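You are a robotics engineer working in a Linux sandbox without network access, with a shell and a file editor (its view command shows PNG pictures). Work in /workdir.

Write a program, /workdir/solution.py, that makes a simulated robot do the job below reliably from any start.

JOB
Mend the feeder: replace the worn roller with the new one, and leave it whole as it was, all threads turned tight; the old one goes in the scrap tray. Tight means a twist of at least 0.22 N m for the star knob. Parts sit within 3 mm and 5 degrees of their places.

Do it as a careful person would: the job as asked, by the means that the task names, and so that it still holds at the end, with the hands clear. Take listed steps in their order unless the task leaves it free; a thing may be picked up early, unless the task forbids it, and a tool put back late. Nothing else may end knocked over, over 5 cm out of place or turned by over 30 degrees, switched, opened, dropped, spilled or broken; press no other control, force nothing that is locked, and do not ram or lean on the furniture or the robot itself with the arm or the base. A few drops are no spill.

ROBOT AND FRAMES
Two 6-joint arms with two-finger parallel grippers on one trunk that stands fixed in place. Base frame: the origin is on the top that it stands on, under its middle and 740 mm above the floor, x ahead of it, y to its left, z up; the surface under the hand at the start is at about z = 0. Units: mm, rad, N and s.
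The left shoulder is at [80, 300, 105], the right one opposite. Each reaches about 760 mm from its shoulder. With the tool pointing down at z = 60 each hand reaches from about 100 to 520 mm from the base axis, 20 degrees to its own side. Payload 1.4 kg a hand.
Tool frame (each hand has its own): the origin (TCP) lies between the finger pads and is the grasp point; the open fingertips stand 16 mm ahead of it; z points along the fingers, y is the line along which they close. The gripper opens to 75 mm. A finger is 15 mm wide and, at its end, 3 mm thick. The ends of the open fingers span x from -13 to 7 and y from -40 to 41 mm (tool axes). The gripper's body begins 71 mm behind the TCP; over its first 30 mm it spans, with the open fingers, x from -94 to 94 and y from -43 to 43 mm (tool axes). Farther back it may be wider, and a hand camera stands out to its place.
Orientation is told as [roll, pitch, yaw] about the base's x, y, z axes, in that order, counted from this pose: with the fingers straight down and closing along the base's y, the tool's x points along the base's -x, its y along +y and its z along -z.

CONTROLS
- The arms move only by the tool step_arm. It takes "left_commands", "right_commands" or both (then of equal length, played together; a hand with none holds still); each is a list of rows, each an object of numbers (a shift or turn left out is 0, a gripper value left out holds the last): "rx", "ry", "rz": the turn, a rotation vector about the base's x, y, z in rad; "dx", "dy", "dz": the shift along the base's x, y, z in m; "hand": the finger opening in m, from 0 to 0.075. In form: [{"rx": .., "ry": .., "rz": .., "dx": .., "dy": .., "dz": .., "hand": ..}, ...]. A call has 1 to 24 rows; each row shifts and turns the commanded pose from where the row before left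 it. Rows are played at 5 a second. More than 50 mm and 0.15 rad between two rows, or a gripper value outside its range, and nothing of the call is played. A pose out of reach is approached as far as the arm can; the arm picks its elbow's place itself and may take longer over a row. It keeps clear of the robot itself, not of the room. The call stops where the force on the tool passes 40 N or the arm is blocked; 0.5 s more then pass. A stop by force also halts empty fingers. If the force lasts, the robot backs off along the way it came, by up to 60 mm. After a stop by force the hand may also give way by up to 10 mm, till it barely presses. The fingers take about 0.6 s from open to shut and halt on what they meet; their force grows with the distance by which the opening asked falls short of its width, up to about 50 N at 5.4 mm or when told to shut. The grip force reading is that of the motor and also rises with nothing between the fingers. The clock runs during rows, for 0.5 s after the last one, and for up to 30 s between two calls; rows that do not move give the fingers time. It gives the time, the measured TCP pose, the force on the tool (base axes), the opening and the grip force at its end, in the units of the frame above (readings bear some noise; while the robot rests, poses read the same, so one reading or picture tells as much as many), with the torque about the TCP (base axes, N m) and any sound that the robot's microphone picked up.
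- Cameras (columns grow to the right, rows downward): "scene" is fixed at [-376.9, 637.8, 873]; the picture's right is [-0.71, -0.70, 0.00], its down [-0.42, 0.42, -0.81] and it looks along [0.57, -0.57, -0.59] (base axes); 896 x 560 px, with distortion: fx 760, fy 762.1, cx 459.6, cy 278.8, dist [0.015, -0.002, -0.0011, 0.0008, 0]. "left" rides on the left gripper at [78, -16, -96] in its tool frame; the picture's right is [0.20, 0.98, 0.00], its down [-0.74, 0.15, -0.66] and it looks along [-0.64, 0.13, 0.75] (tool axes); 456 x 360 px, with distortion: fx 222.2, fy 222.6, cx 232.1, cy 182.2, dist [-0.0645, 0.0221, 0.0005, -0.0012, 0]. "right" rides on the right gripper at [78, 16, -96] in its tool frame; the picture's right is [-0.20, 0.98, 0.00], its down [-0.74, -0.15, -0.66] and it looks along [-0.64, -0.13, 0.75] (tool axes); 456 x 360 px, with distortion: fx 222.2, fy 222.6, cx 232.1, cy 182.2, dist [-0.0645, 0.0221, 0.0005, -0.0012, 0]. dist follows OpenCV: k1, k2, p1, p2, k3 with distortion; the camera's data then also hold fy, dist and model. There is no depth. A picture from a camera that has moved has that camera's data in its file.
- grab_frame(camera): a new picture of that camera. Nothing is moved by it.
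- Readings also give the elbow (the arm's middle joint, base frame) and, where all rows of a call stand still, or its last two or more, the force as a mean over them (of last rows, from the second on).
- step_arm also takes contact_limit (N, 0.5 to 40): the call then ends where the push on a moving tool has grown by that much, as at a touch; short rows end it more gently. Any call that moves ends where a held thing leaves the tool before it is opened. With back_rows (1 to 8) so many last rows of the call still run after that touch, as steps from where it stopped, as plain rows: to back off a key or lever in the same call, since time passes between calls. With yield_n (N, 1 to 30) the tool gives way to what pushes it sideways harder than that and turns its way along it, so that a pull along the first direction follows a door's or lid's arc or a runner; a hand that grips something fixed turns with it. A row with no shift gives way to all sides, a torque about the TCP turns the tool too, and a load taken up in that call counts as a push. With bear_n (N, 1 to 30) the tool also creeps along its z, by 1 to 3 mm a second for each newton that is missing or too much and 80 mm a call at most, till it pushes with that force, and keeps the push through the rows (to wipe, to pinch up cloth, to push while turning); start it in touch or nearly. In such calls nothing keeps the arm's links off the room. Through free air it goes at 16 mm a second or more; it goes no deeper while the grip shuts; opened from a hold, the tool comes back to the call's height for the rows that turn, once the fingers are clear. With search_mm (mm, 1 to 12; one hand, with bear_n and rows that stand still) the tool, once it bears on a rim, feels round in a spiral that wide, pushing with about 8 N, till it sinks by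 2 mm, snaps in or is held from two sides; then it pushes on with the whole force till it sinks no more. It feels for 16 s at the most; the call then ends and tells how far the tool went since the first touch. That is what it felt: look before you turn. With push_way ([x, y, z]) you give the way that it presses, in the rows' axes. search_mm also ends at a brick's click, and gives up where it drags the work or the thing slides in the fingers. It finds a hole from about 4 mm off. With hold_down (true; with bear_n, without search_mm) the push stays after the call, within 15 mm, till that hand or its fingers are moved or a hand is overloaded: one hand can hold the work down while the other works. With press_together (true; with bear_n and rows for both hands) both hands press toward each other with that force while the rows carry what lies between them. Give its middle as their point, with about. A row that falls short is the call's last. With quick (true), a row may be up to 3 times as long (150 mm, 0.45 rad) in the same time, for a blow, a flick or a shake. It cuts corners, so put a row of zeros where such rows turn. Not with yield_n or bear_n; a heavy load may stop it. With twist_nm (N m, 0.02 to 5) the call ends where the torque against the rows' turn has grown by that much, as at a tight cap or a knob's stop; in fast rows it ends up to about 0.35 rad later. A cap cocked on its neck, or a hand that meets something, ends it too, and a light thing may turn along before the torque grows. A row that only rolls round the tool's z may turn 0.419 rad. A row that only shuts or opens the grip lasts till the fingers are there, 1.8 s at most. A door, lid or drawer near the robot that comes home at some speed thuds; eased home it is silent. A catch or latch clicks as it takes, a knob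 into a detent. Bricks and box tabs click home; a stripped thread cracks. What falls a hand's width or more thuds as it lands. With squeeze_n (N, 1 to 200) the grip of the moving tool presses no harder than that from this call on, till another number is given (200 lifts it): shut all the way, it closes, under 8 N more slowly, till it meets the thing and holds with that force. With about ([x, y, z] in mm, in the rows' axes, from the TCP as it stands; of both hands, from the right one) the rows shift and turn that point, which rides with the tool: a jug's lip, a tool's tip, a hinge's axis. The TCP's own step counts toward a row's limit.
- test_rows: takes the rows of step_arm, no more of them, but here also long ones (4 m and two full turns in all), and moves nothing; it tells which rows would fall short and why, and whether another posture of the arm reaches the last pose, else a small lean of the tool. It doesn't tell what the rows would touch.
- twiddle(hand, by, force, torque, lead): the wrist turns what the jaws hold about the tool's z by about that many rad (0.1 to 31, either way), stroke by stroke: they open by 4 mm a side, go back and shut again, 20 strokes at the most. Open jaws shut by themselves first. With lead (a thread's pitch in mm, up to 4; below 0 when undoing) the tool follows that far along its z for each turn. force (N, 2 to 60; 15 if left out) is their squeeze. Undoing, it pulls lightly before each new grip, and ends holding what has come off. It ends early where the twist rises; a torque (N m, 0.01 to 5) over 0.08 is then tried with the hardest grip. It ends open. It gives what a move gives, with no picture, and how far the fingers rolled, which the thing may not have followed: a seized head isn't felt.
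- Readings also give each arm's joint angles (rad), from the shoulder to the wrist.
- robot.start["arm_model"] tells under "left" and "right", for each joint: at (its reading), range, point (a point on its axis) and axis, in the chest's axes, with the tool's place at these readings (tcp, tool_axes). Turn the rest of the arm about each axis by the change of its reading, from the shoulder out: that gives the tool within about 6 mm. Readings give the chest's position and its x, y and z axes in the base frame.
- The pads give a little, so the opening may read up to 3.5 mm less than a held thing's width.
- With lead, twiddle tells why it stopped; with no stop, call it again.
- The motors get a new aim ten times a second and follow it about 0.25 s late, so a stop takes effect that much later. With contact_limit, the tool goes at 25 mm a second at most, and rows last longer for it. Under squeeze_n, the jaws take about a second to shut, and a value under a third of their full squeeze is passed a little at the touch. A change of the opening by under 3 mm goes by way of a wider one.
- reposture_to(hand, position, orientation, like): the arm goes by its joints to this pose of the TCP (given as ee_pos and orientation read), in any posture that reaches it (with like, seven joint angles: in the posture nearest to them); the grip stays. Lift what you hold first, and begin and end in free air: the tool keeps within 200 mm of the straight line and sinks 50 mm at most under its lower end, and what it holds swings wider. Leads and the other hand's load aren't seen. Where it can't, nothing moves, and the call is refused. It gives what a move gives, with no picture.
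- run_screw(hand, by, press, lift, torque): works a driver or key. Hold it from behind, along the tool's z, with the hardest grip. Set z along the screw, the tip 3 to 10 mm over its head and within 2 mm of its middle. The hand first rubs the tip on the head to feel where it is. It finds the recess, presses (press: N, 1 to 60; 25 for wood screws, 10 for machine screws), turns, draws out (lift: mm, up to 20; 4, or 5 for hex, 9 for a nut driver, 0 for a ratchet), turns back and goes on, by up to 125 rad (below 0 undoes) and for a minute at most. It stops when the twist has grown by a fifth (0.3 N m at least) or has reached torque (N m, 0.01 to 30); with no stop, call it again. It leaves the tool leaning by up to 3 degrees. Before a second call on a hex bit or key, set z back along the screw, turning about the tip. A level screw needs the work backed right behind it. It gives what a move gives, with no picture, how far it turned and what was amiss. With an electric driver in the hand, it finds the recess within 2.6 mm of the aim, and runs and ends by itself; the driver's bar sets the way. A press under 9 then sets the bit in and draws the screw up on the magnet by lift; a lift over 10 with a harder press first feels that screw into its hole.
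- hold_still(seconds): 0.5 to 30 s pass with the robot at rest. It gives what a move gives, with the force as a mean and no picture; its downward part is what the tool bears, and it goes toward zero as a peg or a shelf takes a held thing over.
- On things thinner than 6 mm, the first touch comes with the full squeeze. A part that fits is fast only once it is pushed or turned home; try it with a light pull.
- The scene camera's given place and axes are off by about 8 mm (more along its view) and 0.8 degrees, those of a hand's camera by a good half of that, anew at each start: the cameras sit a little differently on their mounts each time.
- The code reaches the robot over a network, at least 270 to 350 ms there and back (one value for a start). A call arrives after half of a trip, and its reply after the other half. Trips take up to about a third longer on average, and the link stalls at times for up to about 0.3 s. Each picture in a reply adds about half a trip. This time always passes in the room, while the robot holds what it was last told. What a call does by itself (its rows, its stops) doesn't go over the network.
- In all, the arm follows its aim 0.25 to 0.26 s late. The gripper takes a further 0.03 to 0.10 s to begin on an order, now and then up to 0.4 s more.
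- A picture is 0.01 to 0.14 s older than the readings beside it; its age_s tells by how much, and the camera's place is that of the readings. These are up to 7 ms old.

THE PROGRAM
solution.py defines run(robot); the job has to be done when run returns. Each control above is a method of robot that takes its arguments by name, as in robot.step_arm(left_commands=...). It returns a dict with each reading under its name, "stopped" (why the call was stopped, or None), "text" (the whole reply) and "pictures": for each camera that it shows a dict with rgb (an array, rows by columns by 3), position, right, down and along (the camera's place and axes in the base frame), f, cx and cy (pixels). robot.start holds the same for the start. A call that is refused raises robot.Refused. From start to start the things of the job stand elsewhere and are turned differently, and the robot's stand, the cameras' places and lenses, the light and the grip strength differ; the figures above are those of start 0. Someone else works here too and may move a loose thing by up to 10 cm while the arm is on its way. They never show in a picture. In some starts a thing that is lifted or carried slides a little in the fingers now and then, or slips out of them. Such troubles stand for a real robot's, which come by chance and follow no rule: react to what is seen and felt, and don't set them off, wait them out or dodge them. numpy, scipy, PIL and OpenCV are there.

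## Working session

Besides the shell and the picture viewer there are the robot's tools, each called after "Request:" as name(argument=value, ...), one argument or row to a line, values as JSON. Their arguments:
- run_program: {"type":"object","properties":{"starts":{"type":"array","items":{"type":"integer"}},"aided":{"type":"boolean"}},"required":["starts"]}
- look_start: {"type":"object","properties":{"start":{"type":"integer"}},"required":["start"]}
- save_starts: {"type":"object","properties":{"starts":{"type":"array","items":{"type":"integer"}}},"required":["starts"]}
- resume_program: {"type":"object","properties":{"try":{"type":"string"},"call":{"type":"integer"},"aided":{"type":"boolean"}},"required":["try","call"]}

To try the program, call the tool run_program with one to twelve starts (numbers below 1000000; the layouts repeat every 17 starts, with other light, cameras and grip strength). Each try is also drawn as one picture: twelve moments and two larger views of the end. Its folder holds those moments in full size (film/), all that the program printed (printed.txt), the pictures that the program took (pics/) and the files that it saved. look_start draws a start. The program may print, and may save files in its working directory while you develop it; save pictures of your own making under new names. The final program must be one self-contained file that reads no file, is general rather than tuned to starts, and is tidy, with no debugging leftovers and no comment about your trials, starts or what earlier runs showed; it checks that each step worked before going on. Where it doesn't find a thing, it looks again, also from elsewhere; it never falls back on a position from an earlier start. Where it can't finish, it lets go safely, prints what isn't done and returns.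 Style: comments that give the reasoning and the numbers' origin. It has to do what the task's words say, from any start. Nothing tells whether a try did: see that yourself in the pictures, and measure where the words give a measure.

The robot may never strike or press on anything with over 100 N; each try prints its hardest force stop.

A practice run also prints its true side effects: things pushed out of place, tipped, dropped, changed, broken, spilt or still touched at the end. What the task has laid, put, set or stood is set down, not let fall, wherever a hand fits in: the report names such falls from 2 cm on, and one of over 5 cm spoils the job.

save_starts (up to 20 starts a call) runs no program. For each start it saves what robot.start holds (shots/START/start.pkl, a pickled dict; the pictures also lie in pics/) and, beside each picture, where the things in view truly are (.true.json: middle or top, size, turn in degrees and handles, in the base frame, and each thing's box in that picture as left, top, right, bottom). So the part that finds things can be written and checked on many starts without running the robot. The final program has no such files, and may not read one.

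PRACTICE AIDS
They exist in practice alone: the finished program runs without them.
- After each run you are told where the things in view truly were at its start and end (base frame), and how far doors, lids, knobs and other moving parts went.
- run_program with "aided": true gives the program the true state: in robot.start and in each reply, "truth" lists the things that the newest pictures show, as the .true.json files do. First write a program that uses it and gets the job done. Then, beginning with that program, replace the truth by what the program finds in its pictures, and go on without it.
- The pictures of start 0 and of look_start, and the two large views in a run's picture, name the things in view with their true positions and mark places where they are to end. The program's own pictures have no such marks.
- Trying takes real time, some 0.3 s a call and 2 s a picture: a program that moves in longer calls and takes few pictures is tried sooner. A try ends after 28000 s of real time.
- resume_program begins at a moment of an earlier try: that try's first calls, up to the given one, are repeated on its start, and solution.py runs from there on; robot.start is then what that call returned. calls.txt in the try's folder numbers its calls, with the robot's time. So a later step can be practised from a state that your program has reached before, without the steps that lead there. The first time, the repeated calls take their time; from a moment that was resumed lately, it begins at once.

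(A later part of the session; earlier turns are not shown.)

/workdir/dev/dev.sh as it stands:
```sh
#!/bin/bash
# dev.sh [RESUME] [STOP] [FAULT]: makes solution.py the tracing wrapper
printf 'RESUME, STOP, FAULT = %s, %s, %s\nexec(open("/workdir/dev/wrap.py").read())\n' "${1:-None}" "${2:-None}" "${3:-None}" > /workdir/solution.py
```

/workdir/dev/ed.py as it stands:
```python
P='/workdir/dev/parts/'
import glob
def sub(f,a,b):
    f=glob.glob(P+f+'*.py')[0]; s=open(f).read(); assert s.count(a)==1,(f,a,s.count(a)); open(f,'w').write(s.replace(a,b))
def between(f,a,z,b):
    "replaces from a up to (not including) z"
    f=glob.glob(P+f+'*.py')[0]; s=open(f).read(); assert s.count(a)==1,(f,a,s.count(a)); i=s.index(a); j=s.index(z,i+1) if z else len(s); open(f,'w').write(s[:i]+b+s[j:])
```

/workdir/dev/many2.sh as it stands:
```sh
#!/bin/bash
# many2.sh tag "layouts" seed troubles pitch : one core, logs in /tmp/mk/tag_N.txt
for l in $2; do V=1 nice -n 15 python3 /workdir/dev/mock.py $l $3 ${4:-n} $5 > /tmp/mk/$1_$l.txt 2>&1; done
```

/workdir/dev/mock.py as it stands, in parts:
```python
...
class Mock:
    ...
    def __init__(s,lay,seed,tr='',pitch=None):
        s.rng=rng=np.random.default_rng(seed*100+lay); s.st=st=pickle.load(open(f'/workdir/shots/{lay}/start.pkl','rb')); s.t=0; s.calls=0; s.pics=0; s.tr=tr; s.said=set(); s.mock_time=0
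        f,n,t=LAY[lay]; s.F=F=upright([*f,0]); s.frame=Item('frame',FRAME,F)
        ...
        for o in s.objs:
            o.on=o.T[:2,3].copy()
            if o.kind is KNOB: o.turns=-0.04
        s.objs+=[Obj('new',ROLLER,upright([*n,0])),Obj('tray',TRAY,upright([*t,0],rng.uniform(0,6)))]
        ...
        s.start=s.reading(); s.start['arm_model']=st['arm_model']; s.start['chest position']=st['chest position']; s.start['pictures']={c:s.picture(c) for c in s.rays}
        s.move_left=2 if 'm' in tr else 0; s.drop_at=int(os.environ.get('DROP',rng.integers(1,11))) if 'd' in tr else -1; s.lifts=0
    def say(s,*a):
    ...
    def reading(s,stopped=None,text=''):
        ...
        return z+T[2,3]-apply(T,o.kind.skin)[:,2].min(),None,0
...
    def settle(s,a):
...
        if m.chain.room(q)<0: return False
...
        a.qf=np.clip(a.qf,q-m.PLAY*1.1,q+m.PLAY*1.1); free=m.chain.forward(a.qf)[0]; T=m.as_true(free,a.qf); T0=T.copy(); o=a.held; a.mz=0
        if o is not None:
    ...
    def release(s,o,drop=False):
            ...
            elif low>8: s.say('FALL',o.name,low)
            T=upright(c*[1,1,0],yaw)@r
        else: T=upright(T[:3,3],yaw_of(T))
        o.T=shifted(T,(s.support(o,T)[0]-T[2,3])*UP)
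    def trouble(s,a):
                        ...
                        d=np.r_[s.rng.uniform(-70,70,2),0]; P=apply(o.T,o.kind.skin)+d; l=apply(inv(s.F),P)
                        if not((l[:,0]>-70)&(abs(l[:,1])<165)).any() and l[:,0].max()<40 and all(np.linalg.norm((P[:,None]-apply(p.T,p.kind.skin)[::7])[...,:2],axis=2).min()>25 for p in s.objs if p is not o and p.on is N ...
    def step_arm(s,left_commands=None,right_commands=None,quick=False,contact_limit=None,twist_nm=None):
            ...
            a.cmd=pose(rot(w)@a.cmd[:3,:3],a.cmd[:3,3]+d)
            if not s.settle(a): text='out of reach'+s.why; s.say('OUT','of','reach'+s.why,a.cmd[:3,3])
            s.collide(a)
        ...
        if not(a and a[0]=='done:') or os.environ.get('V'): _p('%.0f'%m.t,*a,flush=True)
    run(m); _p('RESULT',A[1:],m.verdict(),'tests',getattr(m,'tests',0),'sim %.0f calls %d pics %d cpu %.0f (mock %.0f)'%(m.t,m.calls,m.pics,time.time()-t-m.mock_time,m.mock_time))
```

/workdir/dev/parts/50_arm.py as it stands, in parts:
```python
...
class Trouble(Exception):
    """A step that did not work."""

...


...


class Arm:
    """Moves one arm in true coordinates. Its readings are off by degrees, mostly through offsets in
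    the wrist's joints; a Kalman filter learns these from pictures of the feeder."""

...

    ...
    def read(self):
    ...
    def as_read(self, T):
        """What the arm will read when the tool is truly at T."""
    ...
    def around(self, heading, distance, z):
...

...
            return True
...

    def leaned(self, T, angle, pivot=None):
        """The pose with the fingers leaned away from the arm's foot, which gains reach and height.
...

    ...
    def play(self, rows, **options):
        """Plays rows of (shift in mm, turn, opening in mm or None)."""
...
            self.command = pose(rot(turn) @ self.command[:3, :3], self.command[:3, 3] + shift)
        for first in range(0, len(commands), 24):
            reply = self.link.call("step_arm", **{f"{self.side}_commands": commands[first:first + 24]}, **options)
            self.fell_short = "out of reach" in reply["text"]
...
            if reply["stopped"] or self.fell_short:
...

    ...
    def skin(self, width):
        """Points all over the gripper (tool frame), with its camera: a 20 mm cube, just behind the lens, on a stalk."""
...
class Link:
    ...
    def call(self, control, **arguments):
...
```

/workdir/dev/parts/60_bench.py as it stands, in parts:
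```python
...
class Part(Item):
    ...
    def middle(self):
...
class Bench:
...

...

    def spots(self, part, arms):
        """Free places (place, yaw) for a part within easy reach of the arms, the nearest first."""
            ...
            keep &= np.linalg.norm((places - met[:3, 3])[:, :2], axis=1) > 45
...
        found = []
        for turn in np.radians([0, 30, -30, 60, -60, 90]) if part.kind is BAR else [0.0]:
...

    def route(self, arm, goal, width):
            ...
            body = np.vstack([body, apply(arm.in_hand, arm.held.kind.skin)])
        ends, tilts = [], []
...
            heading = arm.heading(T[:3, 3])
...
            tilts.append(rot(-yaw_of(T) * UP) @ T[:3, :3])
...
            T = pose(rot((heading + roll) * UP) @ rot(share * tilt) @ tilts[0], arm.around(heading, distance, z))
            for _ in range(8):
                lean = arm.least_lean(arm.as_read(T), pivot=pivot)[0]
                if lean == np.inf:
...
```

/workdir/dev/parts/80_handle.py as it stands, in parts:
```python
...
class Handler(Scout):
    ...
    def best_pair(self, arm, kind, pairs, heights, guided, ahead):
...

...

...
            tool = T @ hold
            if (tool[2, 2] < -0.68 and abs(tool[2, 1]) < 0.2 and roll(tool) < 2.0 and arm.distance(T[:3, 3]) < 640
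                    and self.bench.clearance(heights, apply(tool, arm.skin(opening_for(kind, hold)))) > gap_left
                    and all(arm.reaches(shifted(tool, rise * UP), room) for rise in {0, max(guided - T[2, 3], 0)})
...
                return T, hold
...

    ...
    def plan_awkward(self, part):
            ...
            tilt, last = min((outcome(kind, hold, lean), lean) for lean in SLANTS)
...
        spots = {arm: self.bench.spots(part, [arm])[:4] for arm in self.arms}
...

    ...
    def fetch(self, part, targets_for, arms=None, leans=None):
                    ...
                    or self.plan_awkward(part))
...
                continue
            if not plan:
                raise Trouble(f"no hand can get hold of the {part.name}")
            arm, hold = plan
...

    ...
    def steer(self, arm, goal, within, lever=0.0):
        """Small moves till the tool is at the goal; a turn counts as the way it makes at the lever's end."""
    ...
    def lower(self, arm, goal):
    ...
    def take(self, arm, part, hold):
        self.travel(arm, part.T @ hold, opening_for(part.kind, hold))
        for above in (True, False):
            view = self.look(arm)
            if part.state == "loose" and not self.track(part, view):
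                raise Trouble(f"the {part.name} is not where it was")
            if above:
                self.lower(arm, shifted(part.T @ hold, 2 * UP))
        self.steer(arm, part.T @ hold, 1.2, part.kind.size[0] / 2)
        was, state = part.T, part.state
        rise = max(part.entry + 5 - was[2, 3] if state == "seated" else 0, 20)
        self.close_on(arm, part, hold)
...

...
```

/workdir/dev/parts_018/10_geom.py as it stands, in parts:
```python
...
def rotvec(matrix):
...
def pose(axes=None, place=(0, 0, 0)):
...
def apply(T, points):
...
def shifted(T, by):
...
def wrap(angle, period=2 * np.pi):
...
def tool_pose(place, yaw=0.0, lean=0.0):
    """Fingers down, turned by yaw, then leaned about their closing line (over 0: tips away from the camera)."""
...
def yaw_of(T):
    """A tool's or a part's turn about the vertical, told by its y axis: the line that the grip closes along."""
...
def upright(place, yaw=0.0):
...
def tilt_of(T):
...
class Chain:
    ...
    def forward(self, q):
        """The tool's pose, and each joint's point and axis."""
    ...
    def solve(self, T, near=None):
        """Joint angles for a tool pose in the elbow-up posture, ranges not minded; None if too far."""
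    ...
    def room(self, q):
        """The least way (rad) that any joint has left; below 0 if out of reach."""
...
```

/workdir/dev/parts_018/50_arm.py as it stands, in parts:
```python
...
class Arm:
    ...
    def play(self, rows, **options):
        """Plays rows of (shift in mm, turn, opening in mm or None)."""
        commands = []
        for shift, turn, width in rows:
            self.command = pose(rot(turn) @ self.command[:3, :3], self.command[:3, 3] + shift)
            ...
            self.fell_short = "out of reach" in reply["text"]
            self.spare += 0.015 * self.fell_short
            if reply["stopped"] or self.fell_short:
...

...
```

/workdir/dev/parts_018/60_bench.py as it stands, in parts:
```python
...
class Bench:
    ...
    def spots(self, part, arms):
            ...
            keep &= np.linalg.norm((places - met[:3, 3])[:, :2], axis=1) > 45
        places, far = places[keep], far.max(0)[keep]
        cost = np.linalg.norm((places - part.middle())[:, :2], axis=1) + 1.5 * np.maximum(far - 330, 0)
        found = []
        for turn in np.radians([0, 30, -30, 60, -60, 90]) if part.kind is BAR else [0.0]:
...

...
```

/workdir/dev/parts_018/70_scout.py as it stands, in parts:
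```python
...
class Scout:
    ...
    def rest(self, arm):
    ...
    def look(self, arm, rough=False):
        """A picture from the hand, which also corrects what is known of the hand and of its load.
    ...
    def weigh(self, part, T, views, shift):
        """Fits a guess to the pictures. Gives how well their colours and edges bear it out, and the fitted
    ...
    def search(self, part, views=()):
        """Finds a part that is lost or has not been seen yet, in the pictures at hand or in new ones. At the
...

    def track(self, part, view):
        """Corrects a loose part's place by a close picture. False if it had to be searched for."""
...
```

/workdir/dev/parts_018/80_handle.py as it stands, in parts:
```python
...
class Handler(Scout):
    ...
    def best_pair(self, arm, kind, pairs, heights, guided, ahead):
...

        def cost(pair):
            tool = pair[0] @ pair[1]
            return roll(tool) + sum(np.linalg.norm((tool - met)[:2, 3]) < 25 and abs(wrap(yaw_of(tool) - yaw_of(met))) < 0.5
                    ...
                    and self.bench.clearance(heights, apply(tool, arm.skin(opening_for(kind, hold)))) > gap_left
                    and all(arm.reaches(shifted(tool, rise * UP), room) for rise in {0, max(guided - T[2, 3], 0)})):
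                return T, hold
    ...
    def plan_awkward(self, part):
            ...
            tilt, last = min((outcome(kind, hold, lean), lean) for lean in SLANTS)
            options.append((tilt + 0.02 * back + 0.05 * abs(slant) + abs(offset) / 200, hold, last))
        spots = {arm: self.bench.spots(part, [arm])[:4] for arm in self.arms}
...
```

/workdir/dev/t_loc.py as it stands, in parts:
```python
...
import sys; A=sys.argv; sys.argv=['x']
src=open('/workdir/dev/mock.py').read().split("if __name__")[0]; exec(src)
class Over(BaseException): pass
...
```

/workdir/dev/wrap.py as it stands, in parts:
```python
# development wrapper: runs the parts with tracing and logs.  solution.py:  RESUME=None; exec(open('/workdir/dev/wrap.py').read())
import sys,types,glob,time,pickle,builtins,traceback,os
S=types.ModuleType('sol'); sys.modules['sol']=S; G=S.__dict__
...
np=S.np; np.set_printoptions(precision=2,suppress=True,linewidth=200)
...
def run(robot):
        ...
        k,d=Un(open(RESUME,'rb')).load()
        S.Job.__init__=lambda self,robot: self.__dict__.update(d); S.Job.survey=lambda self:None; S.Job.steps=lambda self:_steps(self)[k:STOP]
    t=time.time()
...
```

```bash
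cd /workdir; python3 - <<'E'
exec(open('/workdir/dev/ed.py').read())
sub('50','''    def leaned(self, T, angle, pivot=None):''','''    def let_near(self, T):
        """Whether the controller lets the hand come to a true pose. It keeps the hand some 40 mm off the
        robot itself, so it is asked wherever the hand comes within 140 mm of a foot's or the post's axis."""
        points = apply(T, self.skin(75))[:, None, :2]
        if np.linalg.norm(points - self.foot[:2] * [[1, 1], [1, -1], [0, 0]], axis=2).min() > 140:
            return True
        T, heading = self.as_read(T), self.heading(T[:3, 3])
        halfway = (heading + self.heading(self.command[:3, 3])) / 2
        way = [self.command, tool_pose(self.around(halfway, 220, 175), halfway),
               pose(T[:3, :3], self.around(heading, max(self.distance(T[:3, 3]), TURNING_ROOM), T[2, 3] + 60)), T]
        rows = [as_row(*gap(a, b)) for a, b in zip(way, way[1:])]
        falling_short = self.link.call("test_rows", **{f"{self.side}_commands": rows})["text"].partition("(")[0]
        return str(len(rows)) not in falling_short

    def leaned(self, T, angle, pivot=None):''')
sub('50','''class Arm:
''','''TURNING_ROOM = 200      # nearer to its foot than this, a hand that turns may swing its camera against the arm


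def as_row(shift, turn, width=None):
    row = dict(zip(("dx", "dy", "dz", "rx", "ry", "rz"), map(float, np.r_[shift / 1000, turn])))
    return row if width is None else dict(row, hand=float(np.clip(width, 0, 75)) / 1000)


class Arm:
''')
between('50','''        commands = []
''','''        for first in range(0, len(commands)''','''        commands = [as_row(*row) for row in rows]
        for shift, turn, _ in rows:
            self.command = pose(rot(turn) @ self.command[:3, :3], self.command[:3, 3] + shift)
''')
sub('50','''self.spare += 0.015 * self.fell_short''','''self.spare += 0.015 * (self.fell_short and "robot's body" not in reply["text"])''')
between('60','''        ends, tilts = [], []
''','''            for _ in range(8):
''','''        ends, tilts = [], []
        for share, T in enumerate((start, goal)):
            heading = arm.heading(T[:3, 3])
            ends.append([heading, arm.distance(T[:3, 3]), T[2, 3], wrap(yaw_of(T) - heading), share])
            tilts.append(rot(-yaw_of(T) * UP) @ T[:3, :3])
        legs, tilt = np.repeat(ends, 2, axis=0), rotvec(tilts[1] @ tilts[0].T)
        if np.abs(legs[2] - legs[1])[[0, 3]].sum() > 0.5:
            legs[1:3, 1] = np.maximum(legs[1:3, 1], TURNING_ROOM)
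        stations, path = [legs[0]], []
        for a, b in zip(legs, legs[1:]):
            change = b - a
            way = np.hypot(change[0] * max(a[1], b[1]), change[1])
            count = max(way / 28, (abs(change[0] + change[3]) + change[4] * np.linalg.norm(tilt)) / 0.135, change[4])
            stations += list(np.linspace(a, b, int(np.ceil(count)) + 1)[1:])
        for heading, distance, z, roll, share in stations:
            T = pose(rot((heading + roll) * UP) @ rot(share * tilt) @ tilts[0], arm.around(heading, distance, z))
''')
sub('60','''    def spots(self, part, arms):''','''    def mishaps(self, tool):
        """How often the hand has met something on its way to about this pose."""
        return sum(np.linalg.norm((tool - met)[:2, 3]) < 25 and abs(wrap(yaw_of(tool) - yaw_of(met))) < 0.5 for met in self.met)

    def spots(self, part, arms):''')
sub('60','''        places, far = places[keep], far.max(0)[keep]
        cost = np.linalg.norm((places - part.middle())[:, :2], axis=1) + 1.5 * np.maximum(far - 330, 0)
''','''        places, far = places[keep], far[:, keep]
        cost = (np.linalg.norm((places - part.middle())[:, :2], axis=1)
                + 1.5 * (np.maximum(far.max(0) - 330, 0) + np.maximum(240 - far.min(0), 0)))
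''')
between('80','''        def cost(pair):
''','''            tool = T @ hold
''','''        for T, hold in sorted(pairs, key=lambda pair: roll(pair[0] @ pair[1]) + np.pi * self.bench.mishaps(pair[0] @ pair[1])):
''')
sub('80','''for rise in {0, max(guided - T[2, 3], 0)})):''','''for rise in {0, max(guided - T[2, 3], 0)})
                    and arm.let_near(tool)):''')
sub('80','''options.append((tilt + 0.02 * back + 0.05 * abs(slant) + abs(offset) / 200, hold, last))''','''options.append((tilt + 0.02 * back + 0.05 * abs(slant) + abs(offset) / 200 + self.bench.mishaps(tool), hold, last))''')
sub('80','''            if not plan:
                raise''','''            if not plan and self.working:
                self.rest(self.working)      # it may be in the other hand's way
                continue
            if not plan:
                raise''')
s=open('dev/mock.py').read()
s=s.replace('''    def settle(s,a):
        m=a.m; q=m.chain.solve(a.cmd,a.q)
        if m.chain.room(q)<0: return False
''','''    def selfhit(s,a,T,q):
        P=apply(T,a.m.skin(a.w)); J=a.m.chain.forward(q)[1]
        def seg(u,v): d=v-u; t=np.clip((P-u)@d/(d@d),0,1); return np.linalg.norm(P-u-t[:,None]*d,axis=1).min()
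        return seg(J[1],J[2])<48 or min(seg(np.array([60,y,0.]),np.array([60,y,105.])) for y in(-300,300))<66 or seg(np.zeros(3),105*UP)<62
    def test_rows(s,left_commands=None,right_commands=None):
        a=s.arms['left' if left_commands else 'right']; T=a.cmd; s.t+=.35; s.calls+=1; s.tests=getattr(s,'tests',0)+1; rows=left_commands or right_commands
        for r in rows: T=pose(rot([r[x] for x in('rx','ry','rz')])@T[:3,:3],T[:3,3]+[1000*r[x] for x in('dx','dy','dz')])
        q=a.m.chain.solve(T)
        return dict(stopped=None,text='left hand would fall short: row %d (row)'%len(rows) if a.m.chain.room(q)<0 or s.selfhit(a,T,q) else 'every row is in reach')
    def settle(s,a):
        m=a.m; q=m.chain.solve(a.cmd,a.q); s.why=''
        if m.chain.room(q)<0: return False
        if a.cmd is not a.read and s.selfhit(a,a.cmd,q): s.why=" robot's body"; return False
''').replace("text='out of reach'; s.say('OUT','of','reach',a.cmd[:3,3])","text='out of reach'+s.why; s.say('OUT','of','reach'+s.why,a.cmd[:3,3])")
s=s.replace("'sim %.0f calls","'tests',getattr(m,'tests',0),'sim %.0f calls")
open('dev/mock.py','w').write(s)
E
for l in 0 1 3; do echo "=== $l"; grep -n -A60 -E 'MOCK (drop|moved tray)' /tmp/mk/a_$l.txt | cut -c1-170 | head -75; done
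```

```text
=== 0
62:382    MOCK drop collar1 [330.67 -54.83  16.3 ] 0.0
63-382 the collar slipped out of the fingers
64-387    locate collar _ 0.10 -> True  
65-394    locate collar _ 0.28 -> True  
66-394    inspect collar -> True  
67-394    search collar -> None  2.0s
68-394    plan collar _ _ None -> None  
69-394    plan collar _ _ -> (left,<[0.0, 0.0, 20.0] y-165 t0>)  
70-409    track collar _ -> True  
71-414    locate collar _ 0.10 -> True  
72-427    locate collar _ 0.28 -> True  
73-427    inspect collar -> True  1.8s
74-427    search collar _ -> None  2.1s
75-427    track collar _ -> False  2.2s
76-427 the collar is not where it was
77-427    plan collar _ _ None -> None  
78-427    plan collar _ _ -> (left,<[0.0, 0.0, 20.0] y-165 t0>)  
79-431    track collar _ -> True  
80-435    locate collar _ 0.10 -> True  
81-448    locate collar _ 0.28 -> True  
82-448    inspect collar -> True  1.7s
83-448    search collar _ -> None  1.9s
84-448    track collar _ -> False  1.9s
85-448 the collar is not where it was
86-448    plan collar _ _ None -> None  2.1s
87-448    plan collar _ _ -> (left,<[0.0, 0.0, 20.0] y-165 t0>)  
88-453    track collar _ -> True  
89-457    locate collar _ 0.10 -> True  
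90-470    locate collar _ 0.28 -> True  
91-470    inspect collar -> True  1.8s
92-470    search collar _ -> None  1.9s
93-470    track collar _ -> False  2.0s
94-470 the collar is not where it was
95-470    plan collar _ _ None -> None  1.6s
96-470    plan collar _ _ -> (left,<[0.0, 0.0, 20.0] y-165 t0>)  
97-474    track collar _ -> True  
98-478    locate collar _ 0.10 -> True  
99-491    locate collar _ 0.28 -> True  
100-491    inspect collar -> True  1.8s
101-491    search collar _ -> None  1.9s
102-491    track collar _ -> False  2.0s
103-491 the collar is not where it was
104-491    plan collar _ _ None -> (left,<[-5.7, 0.0, 21.7] y-0 t26>)  1.5s
105-496    track collar _ -> True  
106-500    track collar _ -> True  
107-502    MOCK t=502 COLLISION hand new 4.0 [325.86 -54.24  37.02]
108-504    take left collar <[-5.7, 0.0, 21.7] y-0 t26> -> None  
109-507    carry left _ -> (_,<[371.1, -50.6, 64.0] y-30 t0>)  
110-509    line_up left <[371.1, -50.6, 64.0] y-30 t0> -> None  
111-511    push_to left <[371.1, -50.6, 64.0] y-30 t0> 89.00 2 -> True  
112-513    push_to left <[371.1, -50.6, 64.0] y-30 t0> 64.00 6 -> True  
113-515    insert left -> None  
114-515 done: put on the collar
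115-515    plan bar _ _ None -> (right,<[-1.2, 0.0, 21.9] y-0 t5>)  
116-532    track bar _ -> True  
117-536    track bar _ -> True  
118-541    take right bar <[-1.2, 0.0, 21.9] y-0 t5> -> None  1.7s
119-544    carry right _ -> (_,<[371.1, -50.6, 83.0] y90 t0>)  
120-546    line_up right <[371.1, -50.6, 83.0] y90 t0> -> None  
121-547    push_to right <[371.1, -50.6, 83.0] y90 t0> 101.50 2 -> True  
122-549    push_to right <[371.1, -50.6, 83.0] y90 t0> 83.00 6 -> True  
=== 1
17:141    MOCK moved tray [ 20.89 -66.48   0.  ]
18-149    calibrate right -> _  1.7s
19-149    winder right knob -> W(right,0.17,90)  
20-149    winder right knob -> W(right,0.17,90)  1.7s
21-154    sight_knob W(right,0.17,90) -> 96.93  
22-221    pulls_off -> False  
23-227    pulls_off -> True  
24-231    carry right _ -> (_,<[255.0, -15.0, 0.0] y60 t0>)  
25-241    track right knob _ -> True  
26-241    put right <[255.0, -15.0, 0.0] y60 t0> -> None  
27-241 done: take off the right knob
28-241    plan bar _ _ None -> (left,<[2.2, -0.0, 21.8] y180 t10>)  
29-263    take left bar <[2.2, -0.0, 21.8] y180 t10> -> None  
30-266    carry left _ -> (_,<[270.0, 255.0, 0.0] y90 t0>)  
31-276    track bar _ -> True  
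32-276    put left <[270.0, 255.0, 0.0] y90 t0> -> None  
33-276 done: take off the bar
34-276    plan collar _ _ None -> (left,<[0.0, 0.0, 20.0] y-135 t0>)  
35-288    take left collar <[0.0, 0.0, 20.0] y-135 t0> -> None  
36-290    MOCK moved new [ 40.52 -29.29   0.  ]
37-291    carry left _ -> (_,<[270.0, 60.0, 0.0] y60 t0>)  
38-293    carry left _ -> (_,<[210.0, 30.0, 0.0] y75 t0>)  
39-301    MOCK t=301 COLLISION hand new 2.3 [208.66  30.03  19.15]
40-303    track collar _ -> True  
41-303    put left <[210.0, 30.0, 0.0] y75 t0> -> None  
42-303 done: take off the collar
43-303    plan worn roller _ _ None -> (left,<[-0.4, 1.6, 36.9] y-75 t10>)  
44-319    take left worn roller <[-0.4, 1.6, 36.9] y-75 t10> -> None  
45-322    carry left _ -> (_,<[247.7, -146.4, 4.0] y15 t0>)  
46-322    locate scrap tray _ 0.10 -> True  
47-331    MOCK slide worn [-2.21  0.    0.34  0.   -0.05  0.  ]
48-331    MOCK slide worn [0.18 0.   2.98 0.   0.01 0.  ]
49-342    locate scrap tray _ 0.28 -> True  
50-342    inspect scrap tray -> True  1.7s
51-342    search scrap tray _ -> None  2.0s
52-342    track scrap tray _ -> False  2.1s
53-342 the worn roller cannot be brought to its place with this grip
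54-347    carry left _ -> (_,<[180.0, 480.0, 0.0] y135 t0>)  
55-357    track worn roller _ -> True  
56-357    put left <[180.0, 480.0, 0.0] y135 t0> -> None  
57-357    plan worn roller _ _ None -> (left,<[-0.9, 3.3, 36.4] y-75 t20>)  3.6s
58-360    track worn roller _ -> True  
59-362    track worn roller _ -> True  
60-367    take left worn roller <[-0.9, 3.3, 36.4] y-75 t20> -> None  
61-379    carry left _ -> (_,<[275.4, -188.3, 4.1] y-30 t0>)  2.3s
62-379    track scrap tray _ -> True  
63-389    track worn roller _ -> True  
64-389    put left <[275.4, -188.5, 4.1] y-30 t0> -> None  
65-389 done: put the worn roller in the scrap tray
66-389    plan new roller _ _ None -> (left,<[-0.8, 1.5, 36.9] y-60 t10>)  
67-393    locate new roller _ 0.10 -> True  
68-400    locate new roller _ 0.28 -> True  
69-400    inspect new roller -> True  
70-400    search new roller _ -> None  1.9s
71-400    track new roller _ -> False  2.0s
72-400 the new roller is not where it was
73-400    plan new roller _ _ None -> (left,<[-0.8, 1.5, 36.9] y-60 t10>)  
74-404    track new roller _ -> True  
75-407    track new roller _ -> True  
76-412    take left new roller <[-0.8, 1.5, 36.9] y-60 t10> -> None  
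77-414    carry left _ -> (_,<[371.3, 50.9, 22.0] y-15 t0>)  
--
86:437    MOCK drop collar1 [209.36  12.75  12.  ] 90.0
87-437 the collar slipped out of the fingers
88-442    locate collar _ 0.10 -> True  
89-449    locate collar _ 0.28 -> True  
90-449    inspect collar -> True  1.6s
91-449    search collar -> None  2.3s
92-449    plan_awkward collar -> (left,<[-0.0, 10.9, 16.1] y-90 t57>)  
93-453    track collar _ -> True  
94-457    track collar _ -> True  
95-462    take left collar <[-0.0, 10.9, 16.1] y-90 t57> -> None  
96-466    carry left _ -> (_,<[211.3, 31.3, 2.5] y-46 t12>)  
97-480    locate collar _ 0.10 -> True  
98-487    locate collar _ 0.28 -> True  
=== 3
22:219    MOCK moved tray [-63.81 -10.18   0.  ]
23-220    track right knob _ -> True  
24-220    put left <[315.0, 90.0, 0.0] y-45 t0> -> None  
25-220 done: take off the right knob
26-220    plan bar _ _ None -> (left,<[0.0, 0.0, 19.0] y180 t0>)  
27-232    take left bar <[0.0, 0.0, 19.0] y180 t0> -> None  1.7s
28-239    carry left _ -> (_,<[-30.0, 465.0, 0.0] y-90 t0>)  
29-249    track bar _ -> True  
30-249    put left <[-30.0, 465.0, 0.0] y-90 t0> -> None  
31-249 done: take off the bar
32-249    plan collar _ _ None -> (left,<[0.0, 0.0, 20.0] y-0 t0>)  
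33-263    take left collar <[0.0, 0.0, 20.0] y-0 t0> -> None  1.6s
34:264    MOCK drop collar1 [229.48 257.03  16.3 ] 0.0
35-264 the collar slipped out of the fingers
36-269    locate collar _ 0.10 -> True  
37-276    locate collar _ 0.28 -> True  
38-276    inspect collar -> True  2.2s
39-276    search collar -> None  3.0s
40-276    plan collar _ _ None -> None  
41-276    plan collar _ _ -> None  
42-276    plan_awkward collar -> (left,<[-8.2, -0.0, 20.1] y-0 t39>)  
43-281    track collar _ -> True  
44-285    track collar _ -> True  
45-290    take left collar <[-8.2, -0.0, 20.1] y-0 t39> -> None  2.0s
46-293    carry left _ -> (_,<[75.0, 90.0, 0.0] y-75 t0>)  
47:297    MOCK moved tray [-67.81   5.28   0.  ]
48-297    carry left _ -> (_,<[315.0, 0.0, 0.0] y-15 t0>)  
49-307    track collar _ -> True  
50-307    put left <[315.0, 0.0, 0.0] y-15 t0> -> None  
51-307    plan collar _ _ None -> (left,<[0.0, 0.0, 20.0] y-30 t0>)  
52-311    track collar _ -> True  
53-314    track collar _ -> True  
54-321    take left collar <[0.0, 0.0, 20.0] y-30 t0> -> None  
55-322    carry left _ -> (_,<[315.0, 15.0, 0.0] y-15 t0>)  
56-332    track collar _ -> True  
57-332    put left <[315.0, 15.0, 0.0] y-15 t0> -> None  
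58-332 done: take off the collar
59-332    plan worn roller _ _ None -> (left,<[0.0, 0.0, 37.0] y-75 t0>)  
60-347    take left worn roller <[0.0, 0.0, 37.0] y-75 t0> -> None  1.8s
61-351    carry left _ -> (_,<[195.4, 36.9, 4.0] y15 t0>)  
62-352    locate scrap tray _ 0.10 -> True  
63-360    locate scrap tray _ 0.28 -> True  
64-360    inspect scrap tray -> True  2.9s
65-360    search scrap tray _ -> None  3.2s
66-360    track scrap tray _ -> False  3.3s
67-360 the worn roller cannot be brought to its place with this grip
68-364    carry left _ -> (_,<[225.0, 15.0, 0.0] y15 t0>)  
69-374    track worn roller _ -> True  
70-374    put left <[225.0, 15.0, 0.0] y15 t0> -> None  
71-374    plan worn roller _ _ None -> None  
72-374    plan worn roller _ _ -> (left,<[0.0, 0.0, 37.0] y-75 t0>)  
73-376    track worn roller _ -> True  
74-379    track worn roller _ -> True  
75-384    take left worn roller <[0.0, 0.0, 37.0] y-75 t0> -> None  
76-386    carry left _ -> (_,<[210.0, 0.0, 0.0] y15 t0>)  
77-395    track worn roller _ -> True  
78-395    put left <[210.0, 0.0, 0.0] y15 t0> -> None  
79-395    plan worn roller _ _ None -> None  
80-395    plan worn roller _ _ -> (left,<[0.0, 0.0, 37.0] y-75 t0>)  
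81-397    track worn roller _ -> True  
82-400    track worn roller _ -> True  
83-406    take left worn roller <[0.0, 0.0, 37.0] y-75 t0> -> None  
84-407    carry left _ -> (_,<[210.0, 0.0, 0.0] y15 t0>)  
85-417    track worn roller _ -> True  
86-417    put left <[210.0, 0.0, 0.0] y15 t0> -> None  
87-417    plan worn roller _ _ None -> None  
88-417    plan worn roller _ _ -> (left,<[0.0, 0.0, 37.0] y-75 t0>)  
89-419    track worn roller _ -> True  
90-422    track worn roller _ -> True  
91-427    take left worn roller <[0.0, 0.0, 37.0] y-75 t0> -> None  
92-429    carry left _ -> (_,<[210.0, 0.0, 0.0] y15 t0>)  
93-438    track worn roller _ -> True  
94-438    put left <[210.0, 0.0, 0.0] y15 t0> -> None  
95-438    plan worn roller _ _ None -> None  
96-438    plan worn roller _ _ -> (left,<[0.0, 0.0, 37.0] y-75 t0>)  
```

```bash
cd /workdir; sed -n 98,125p /tmp/mk/a_1.txt | cut -c1-150; echo ======15; grep -n -A32 '^535 the left' /tmp/mk/a_15.txt | cut -c1-150; echo =====16; grep -n -B22 -A30 '^522 the left hand' /tmp/mk/a_16.txt | cut -c1-150; grep MOCK /tmp/mk/a_16.txt /tmp/mk/a_15.txt
```

```text
487    locate collar _ 0.28 -> True  
487    inspect collar -> True  
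487    search collar -> None  1.6s
487    put left <[211.3, 31.3, 2.5] y-46 t12> -> None  1.7s
487    plan collar _ _ None -> (left,<[0.0, 0.0, 20.0] y-60 t0>)  
491    track collar _ -> True  
494    track collar _ -> True  
500    take left collar <[0.0, 0.0, 20.0] y-60 t0> -> None  
504    carry left _ -> (_,<[371.3, 50.9, 64.0] y-90 t0>)  
506    line_up left <[371.3, 50.9, 64.0] y-90 t0> -> None  
508    push_to left <[371.3, 50.9, 64.0] y-90 t0> 89.00 2 -> True  
510    MOCK t=510 COLLISION collar1 new 5.5 [369.97  50.07  77.96]
510    push_to left <[371.3, 50.9, 64.0] y-90 t0> 64.00 6 -> True  
512    MOCK t=512 FALL collar1 58.52871565737024
512    insert left -> None  
512 done: put on the collar
512    plan bar _ _ None -> (left,<[2.2, -0.0, 21.8] y180 t10>)  
517    track bar _ -> True  
520    track bar _ -> True  
525    take left bar <[2.2, -0.0, 21.8] y180 t10> -> None  
529    carry left _ -> (_,<[371.3, 50.9, 83.0] y90 t0>)  
531    line_up left <[371.3, 50.9, 83.0] y90 t0> -> None  
532    push_to left <[371.3, 50.9, 83.0] y90 t0> 101.50 2 -> True  
534    push_to left <[371.3, 50.9, 83.0] y90 t0> 83.00 6 -> True  
537    insert left -> None  
537 done: put on the bar
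537    winder right knob -> W(right,0.17,90)  
537    plan right knob _ _ _ -> (right,<[-1.7, 0.0, 23.9] y-0 t10>)  
======15
117:535 the left knob is not where it was
118-535    winder left knob -> W(left,0,90)  
119-535    plan left knob _ _ _ -> (left,<[0.0, 0.0, 24.0] y60 t0>)  
120-539    track left knob _ -> True  
121-543    locate left knob _ 0.10 -> False  
122-547    locate left knob _ 0.10 -> True  
123-554    locate left knob _ 0.28 -> True  
124-554    inspect left knob -> True  2.1s
125-554    search left knob _ -> None  3.3s
126-554    track left knob _ -> False  3.3s
127-554 the left knob is not where it was
128-554    winder left knob -> W(left,0,90)  
129-554    plan left knob _ _ _ -> (left,<[0.0, 0.0, 24.0] y60 t0>)  
130-559    track left knob _ -> True  
131-562    locate left knob _ 0.10 -> False  
132-566    locate left knob _ 0.10 -> True  
133-573    locate left knob _ 0.28 -> True  
134-573    inspect left knob -> True  2.4s
135-573    search left knob _ -> None  3.5s
136-573    track left knob _ -> False  3.6s
137-573 the left knob is not where it was
138-573    winder left knob -> W(left,0,90)  
139-573    plan left knob _ _ _ -> (left,<[0.0, 0.0, 24.0] y60 t0>)  
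140-578    track left knob _ -> True  
141-582    locate left knob _ 0.10 -> False  
142-586    locate left knob _ 0.10 -> True  
143-593    locate left knob _ 0.28 -> True  
144-593    inspect left knob -> True  2.5s
145-593    search left knob _ -> None  4.0s
146-593    track left knob _ -> False  4.0s
147-593 the left knob is not where it was
148-593    winder left knob -> W(left,0,90)  
149-593    plan left knob _ _ _ -> (left,<[0.0, 0.0, 24.0] y60 t0>)  
=====16
86-399 done: put on the bar
87-399    winder right knob -> W(left,0.09,90)  
88-399    plan right knob _ _ _ -> (left,<[-0.9, 0.0, 24.0] y-0 t5>)  
89-402    track right knob _ -> True  
90-406    track right knob _ -> True  
91-411    take left right knob <[-0.9, 0.0, 24.0] y-0 t5> -> None  
92-413    MOCK slide knob0 [1.9  0.   0.16 0.   0.09 0.  ]
93-414    MOCK slide knob0 [ 0.86  0.    2.07  0.   -0.07  0.  ]
94-414    carry left _ -> (_,<[372.5, 87.9, 97.0] y-8 t0>)  
95-416    line_up left <[372.5, 87.9, 97.0] y-8 t0> -> None  2.3s
96-424    pulls_off -> False  
97-424    start_thread W(left,0.09,90) -> None  2.8s
98-500    wring 0.43 -> True  
99-503    sight_knob W(left,0.09,90) -> 97.06  
100-503 done: put on the right knob
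101-503    winder left knob -> W(left,0,90)  
102-503    plan left knob _ _ _ -> (left,<[0.0, 0.0, 24.0] y-0 t0>)  
103-507    track left knob _ -> True  
104-512    track left knob _ -> True  
105-518    take left left knob <[0.0, 0.0, 24.0] y-0 t0> -> None  
106-520    carry left _ -> (_,<[370.4, 317.9, 97.0] y29 t0>)  
107-522    MOCK drop knob1 [407.06 323.61  42.3 ] 179.99999914622634
108:522 the left hand met something
109-522 the left knob slipped out of the fingers
110-527    locate left knob _ 0.10 -> False  
111-527    locate left knob _ 0.10 -> True  
112-539    locate left knob _ 0.28 -> False  
113-539    inspect left knob -> False  1.6s
114-545    locate left knob _ 0.10 -> False  
115-548    locate left knob _ 0.10 -> False  
116-551    locate left knob _ 0.10 -> True  
117-560    locate left knob _ 0.28 -> False  
118-560    inspect left knob -> False  1.6s
119-563    locate left knob _ 0.10 -> False  
120-563    locate left knob _ 0.10 -> True  
121-577    locate left knob _ 0.28 -> False  
122-577    inspect left knob -> False  
123-581    locate left knob _ 0.10 -> False  
124-584    locate left knob _ 0.10 -> False  
125-587    locate left knob _ 0.10 -> True  
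126-595    locate left knob _ 0.28 -> False  
127-595    inspect left knob -> False  1.7s
128-599    locate left knob _ 0.10 -> True  
129-609    locate left knob _ 0.28 -> False  
130-609    inspect left knob -> False  1.8s
131-610    locate left knob _ 0.10 -> True  
132-624    locate left knob _ 0.28 -> False  
133-624    inspect left knob -> False  
134-627    locate left knob _ 0.10 -> True  
135-635    locate left knob _ 0.28 -> False  
136-635    inspect left knob -> False  1.8s
137-641    locate left knob _ 0.10 -> True  
138-650    locate left knob _ 0.28 -> False  
/tmp/mk/a_16.txt:250    MOCK moved bar [-58.14 -24.69   0.  ]
/tmp/mk/a_16.txt:279    MOCK moved bar [15.29 18.56  0.  ]
/tmp/mk/a_16.txt:413    MOCK slide knob0 [1.9  0.   0.16 0.   0.09 0.  ]
/tmp/mk/a_16.txt:414    MOCK slide knob0 [ 0.86  0.    2.07  0.   -0.07  0.  ]
/tmp/mk/a_16.txt:522    MOCK drop knob1 [407.06 323.61  42.3 ] 179.99999914622634
/tmp/mk/a_16.txt:673    MOCK t=673 OUT of reach [339.85 281.11 175.93]
/tmp/mk/a_15.txt:251    MOCK moved knob1 [ -1.85 -14.62   0.  ]
/tmp/mk/a_15.txt:277    MOCK moved knob0 [ 14.66 -54.57   0.  ]
/tmp/mk/a_15.txt:318    MOCK drop new [201.13 152.75   0.  ] 0.0
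/tmp/mk/a_15.txt:393    MOCK slide bar [-0.91  0.    1.53  0.    0.06  0.  ]
/tmp/mk/a_15.txt:398    MOCK slide bar [1.29 0.   0.73 0.   0.01 0.  ]
```

```bash
cd /workdir; python3 - <<'E'
exec(open('/workdir/dev/ed.py').read())
between('80','''        for above in (True, False):
''','''        self.steer(arm, part.T @ hold, 1.2''','''        view = self.look(arm)
        if part.state == "loose" and not self.track(part, view):
            raise Trouble(f"the {part.name} was not where it had been")
        self.lower(arm, shifted(part.T @ hold, 2 * UP))
        view = self.look(arm)
        if part.state == "loose":
            self.confirm(part, view)      # the fingers may hide too much of it by now
''')
between('70','''    def track(self, part, view):''',None,'''    def confirm(self, part, view):
        """Whether a close picture shows a loose part at its place; if so, corrects that."""
        score, T = self.weigh(part, part.T, [view], 5.0)
        if score > SURE:
            part.T = T
        return score > SURE

    def track(self, part, view):
        """The same, but a part that is not there is searched for."""
        there = self.confirm(part, view)
        if not there:
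            self.search(part, [view])
        return there
''')
sub('80','gap=8):','gap=18):')
s=open('dev/mock.py').read()
s=s.replace("            T=upright(c*[1,1,0],yaw)@r\n","            if o.kind is not KNOB and tilt_of(r)>3: r=o.kind.rests[0]\n            T=upright(c*[1,1,0],yaw)@r\n")
s=s.replace("and not(a.held is not None and a.held.kind is BAR):","and np.linalg.norm(P[:,None,:2]-[[60,300],[60,-300],[0,0]],axis=2).min()>55 and P[:,0].min()>-60 and not(a.held is not None and a.held.kind is BAR):")
s=s.replace("s.move_left=2 if 'm' in tr else 0","s.move_left=2*tr.count('m')")
open('dev/mock.py','w').write(s)
E
V=1 timeout 300 python3 dev/mock.py 11 5 n 2>&1 | grep -v '^[0-9]* *  ' | tail -5;  dev/dev.sh '"/workdir/runs/017_start28/state_181.pkl"';  (nohup sh -c 'dev/many2.sh b "0 1 2 3 4 5 6 7 8 9 10 11 12 13 14 15 16" 6 mms' >/dev/null 2>&1 &)
```

```text
355 done: put on the collar
380 done: put on the bar
484 done: put on the right knob
589 done: put on the left knob
RESULT ['11', '5', 'n'] ('OK', [0.43, 0.32]) tests 6 sim 592 calls 255 pics 62 cpu 27 (mock 16)
```

Request:
resume_program(
  try="017_start28",
  call=181,
)

```text
start 28: the program ran to its end; ended at 700 s after 111 calls; force stops 0; side effects: none; picture: runs/020_start28/film.png
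truly, at the start (base frame, mm): rubber roller middle [320.0, 260.0, 43.0], turned -90.0 degrees; brass collar middle [320.0, 260.0, 73.0], turned -90.0 degrees; new roller middle [255.0, 461.0, 21.0], turned -178.0 degrees; brass collar middle [320.0, 200.0, 73.0], turned -90.0 degrees; rubber roller middle [320.0, 140.0, 43.0], turned -90.0 degrees; brass collar middle [320.0, 140.0, 73.0], turned -90.0 degrees; bridge bar middle [320.0, 200.0, 90.0], turned -90.0 degrees; star knob middle [320.0, 315.0, 110.0], turned -90.0 degrees; star knob middle [320.0, 85.0, 110.0], turned -90.0 degrees; worn roller middle [320.0, 200.0, 43.0], turned -90.0 degrees; scrap tray top [275.0, -47.0, 4.0], turned -104.0 degrees; leaflet middle [597.0, 171.0, 133.0], turned -109.0 degrees; edge band roll middle [650.0, -300.0, 11.0], turned -65.0 degrees; scrap tray middle [275.0, -47.0, 18.0], turned -104.0 degrees
truly, at the end (base frame, mm): rubber roller middle [320.0, 260.0, 43.0], turned -90.0 degrees; brass collar middle [320.0, 260.0, 73.0], turned -90.0 degrees; new roller middle [320.0, 200.0, 43.0], turned 43.0 degrees; brass collar middle [320.0, 200.0, 73.0], turned -95.0 degrees; rubber roller middle [320.0, 140.0, 43.0], turned -90.0 degrees; brass collar middle [320.0, 140.0, 73.0], turned -90.0 degrees; bridge bar middle [320.0, 201.0, 90.0], turned -90.0 degrees; star knob middle [320.0, 315.0, 110.0], turned -60.0 degrees; star knob middle [320.0, 85.0, 110.0], turned -42.0 degrees; worn roller middle [270.0, -46.0, 25.0], turned -77.0 degrees; scrap tray top [275.0, -47.0, 4.0], turned -104.0 degrees
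439 #20 done: put on the bar
451 #27 the right knob was not where it had been
573 #66 done: put on the right knob
695 #110 done: put on the left knob
700 #111 END real 439 cpu 18
```

```bash
cd /workdir; head -50 runs/020_start28/trace.txt | cut -c1-170; head -30 runs/020_start28/calls.txt | cut -c1-150
```

```text
408 #0   STATE 7 call 0
408 #1    plan bar _ _ None -> (left,<[0.0, 0.0, 19.0] y180 t0>)  
414 #3      look left fixed 0.96/144 moved [-0.8 -0.5  0.1] [-0.  -0.1  0.2]
414 #3    track bar _ -> True  
417 #5      look left fixed 1.00/38 moved [-0.  -0.3 -0.6] [0.1 0.1 0.1]
423 #9      look left fixed 0.99/69 moved [ 0.1 -0.7  0.3] [-0. -0.  0.] held 0.94 [-0.16  0.29 -0.28  0.   -0.07  0.14]
423 #9    take left bar <[0.0, 0.0, 19.0] y180 t0> -> None  
427 #10    carry left _ -> (_,<[321.0, 200.9, 83.0] y91 t0>)  
427 #11      look left fixed 0.88/122 moved [ 0.5 -0.5  0.2] [-0.1 -0.  -0.2] held 0.92 [-0.11  0.28 -0.39  0.   -0.01  0.13]
432 #16      look left fixed 0.91/182 moved [-0.3 -0.3  0.5] [ 0.1  0.  -0.1] held 0.90 [-0.13  0.27 -0.34  0.   -0.02  0.15]
432 #16    line_up left <[321.0, 200.9, 83.0] y91 t0> -> None  
434 #17    push_to left <[321.0, 200.9, 83.0] y91 t0> 101.50 2 -> True  
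436 #18    push_to left <[321.0, 200.9, 83.0] y91 t0> 83.00 6 -> True  
439 #20    insert left -> None  
439 #20 done: put on the bar
439 #20   STATE 8 call 20
439 #20    winder right knob -> W(left,0.09,90)  
439 #21    plan right knob _ _ _ -> (left,<[-0.9, 0.0, 24.0] y-0 t5>)  
442 #23      look left fixed 0.89/334 moved [-0.4  0.8 -0. ] [-0.  -0.2  0.3]
442 #23    locate right knob _ 0.10 -> True  
446 #25      look left fixed 0.93/308 moved [ 0.8  0.4 -0.1] [-0.  0. -0.]
451 #27      look left NOT FIXED 1.00/21 moved [0. 0. 0.] [0. 0. 0.]
451 #27    locate right knob _ 0.28 -> True  2.5s
451 #27    inspect right knob -> True  3.2s
451 #27    search right knob _ -> None  3.9s
451 #27    track right knob _ -> False  3.9s
451 #27 the right knob was not where it had been
451 #27    winder right knob -> W(left,0.09,90)  
451 #28    plan right knob _ _ _ -> (left,<[-0.4, 0.8, 24.0] y-60 t5>)  
457 #30      look left fixed 0.69/61 moved [-0.5 -0.3 -0.9] [ 0.   0.2 -0.1]
457 #30    track right knob _ -> True  
461 #32      look left fixed 0.76/32 moved [-0.1 -0.1 -0.2] [-0.   0.1 -0. ]
466 #35      look left fixed 0.61/37 moved [-0.3 -0.1 -0.4] [-0.   0.1 -0. ] held 0.36 [-0.51  0.13 -0.17  0.    0.03 -0.07]
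466 #35    take left right knob <[-0.4, 0.8, 24.0] y-60 t5> -> None  2.4s
471 #36    carry left _ -> (_,<[323.5, 85.9, 97.0] y47 t0>)  
471 #37      look left fixed 0.98/529 moved [-0.4 -0.9 -0.3] [ 0.2  0.3 -0. ] held 0.90 [-0.78  0.39 -0.12  0.    0.03 -0.03]
475 #41      look left fixed 0.98/523 moved [-0.2 -0.3 -0.4] [ 0.1  0.1 -0.1] held 0.87 [-0.85  0.37 -0.09  0.01  0.09 -0.1 ]
475 #41    line_up left <[323.5, 85.9, 97.0] y47 t0> -> None  
484 #45    pulls_off -> False  
484 #45    start_thread W(left,0.09,90) -> None  
565 #59    STOP stopped in row 11 (left hand): the torque grew by the amount asked; the commanded pose is now the measured one
571 #63    wring 0.43 -> True  
573 #66      look left fixed 0.95/297 moved [0.6 1.  0.3] [0.1 0.  0.1]
573 #66    sight_knob W(left,0.09,90) -> 97.21  
573 #66 done: put on the right knob
573 #66   STATE 9 call 66
573 #66    winder left knob -> W(left,0,90)  
573 #66    plan left knob _ _ _ -> (left,<[0.0, 0.0, 24.0] y-0 t0>)  
579 #68      look left fixed 0.82/193 moved [ 0.  -0.2 -0. ] [-0.1  0.  -0.2]
579 #68    track left knob _ -> True  
1 1.4 s step_arm
2 5.4 s step_arm
3 6.9 s step_arm
4 10.8 s step_arm
5 11.1 s grab_frame
6 13.8 s step_arm
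7 14.2 s grab_frame
8 15.8 s step_arm
9 16.2 s grab_frame
10 20.2 s step_arm
11 20.6 s grab_frame
12 24.3 s step_arm
13 24.6 s grab_frame
14 29.7 s step_arm
15 30.0 s grab_frame
16 31.2 s grab_frame
17 36.4 s step_arm
18 36.8 s grab_frame
19 38.3 s step_arm
20 38.6 s grab_frame
21 44.7 s step_arm
22 50.6 s step_arm
23 56.8 s step_arm
24 62.8 s step_arm
25 68.7 s step_arm
26 74.6 s step_arm
27 80.7 s step_arm
28 86.7 s step_arm
29 92.6 s step_arm
30 98.6 s step_arm
```

```bash
cd /workdir; python3 - <<'E'
s=open('dev/wrap.py').read()
s=s.replace("        S.Job.__init__=lambda","""        if 'left_ee_pos' in robot.start and robot.start['t']>d['link'].reading['t']+2:
            d['link'].reading=robot.start
            for a in d['arms']: a.aim=a.read(); a.command=a.read()
        S.Job.__init__=lambda""")
open('dev/wrap.py','w').write(s)
E
dev/dev.sh '"/workdir/runs/017_start28/state_181.pkl"' 8
```

```text
(no output)
```

Request:
resume_program(
  try="018_start28",
  call=182,
)

```text
start 28: the program ran to its end; ended at 479 s after 106 calls; force stops 0; side effects: none; picture: runs/021_start28/film.png
truly, at the start (base frame, mm): rubber roller middle [320.0, 260.0, 43.0], turned -90.0 degrees; brass collar middle [320.0, 260.0, 73.0], turned -90.0 degrees; new roller middle [255.0, 461.0, 21.0], turned -178.0 degrees; brass collar middle [320.0, 200.0, 73.0], turned -90.0 degrees; rubber roller middle [320.0, 140.0, 43.0], turned -90.0 degrees; brass collar middle [320.0, 140.0, 73.0], turned -90.0 degrees; bridge bar middle [320.0, 200.0, 90.0], turned -90.0 degrees; star knob middle [320.0, 315.0, 110.0], turned -90.0 degrees; star knob middle [320.0, 85.0, 110.0], turned -90.0 degrees; worn roller middle [320.0, 200.0, 43.0], turned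 -90.0 degrees; scrap tray top [275.0, -47.0, 4.0], turned -104.0 degrees; leaflet middle [597.0, 171.0, 133.0], turned -109.0 degrees; edge band roll middle [650.0, -300.0, 11.0], turned -65.0 degrees; scrap tray middle [275.0, -47.0, 18.0], turned -104.0 degrees
truly, at the end (base frame, mm): rubber roller middle [320.0, 260.0, 43.0], turned -90.0 degrees; brass collar middle [320.0, 260.0, 73.0], turned -90.0 degrees; new roller middle [320.0, 200.0, 43.0], turned 43.0 degrees; brass collar middle [320.0, 200.0, 73.0], turned -95.0 degrees; rubber roller middle [320.0, 140.0, 43.0], turned -90.0 degrees; brass collar middle [320.0, 140.0, 73.0], turned -90.0 degrees; bridge bar middle [92.0, 211.0, 7.0], turned -123.0 degrees; star knob middle [316.0, 411.0, 13.0], turned -62.0 degrees; star knob middle [201.0, 97.0, 13.0], turned -61.0 degrees; worn roller middle [270.0, -46.0, 25.0], turned -77.0 degrees; scrap tray top [275.0, -47.0, 4.0], turned -104.0 degrees
431 #8 the bar was not where it had been
449 #42 no hand can get hold of the bar
449 #58 no hand can get hold of the bar
449 #74 no hand can get hold of the bar
449 #90 no hand can get hold of the bar
449 #106 no hand can get hold of the bar
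449 #106 giving up, as no hand can get hold of the bar; not done: put on the bar
449 #106 END real 80 cpu 11
```

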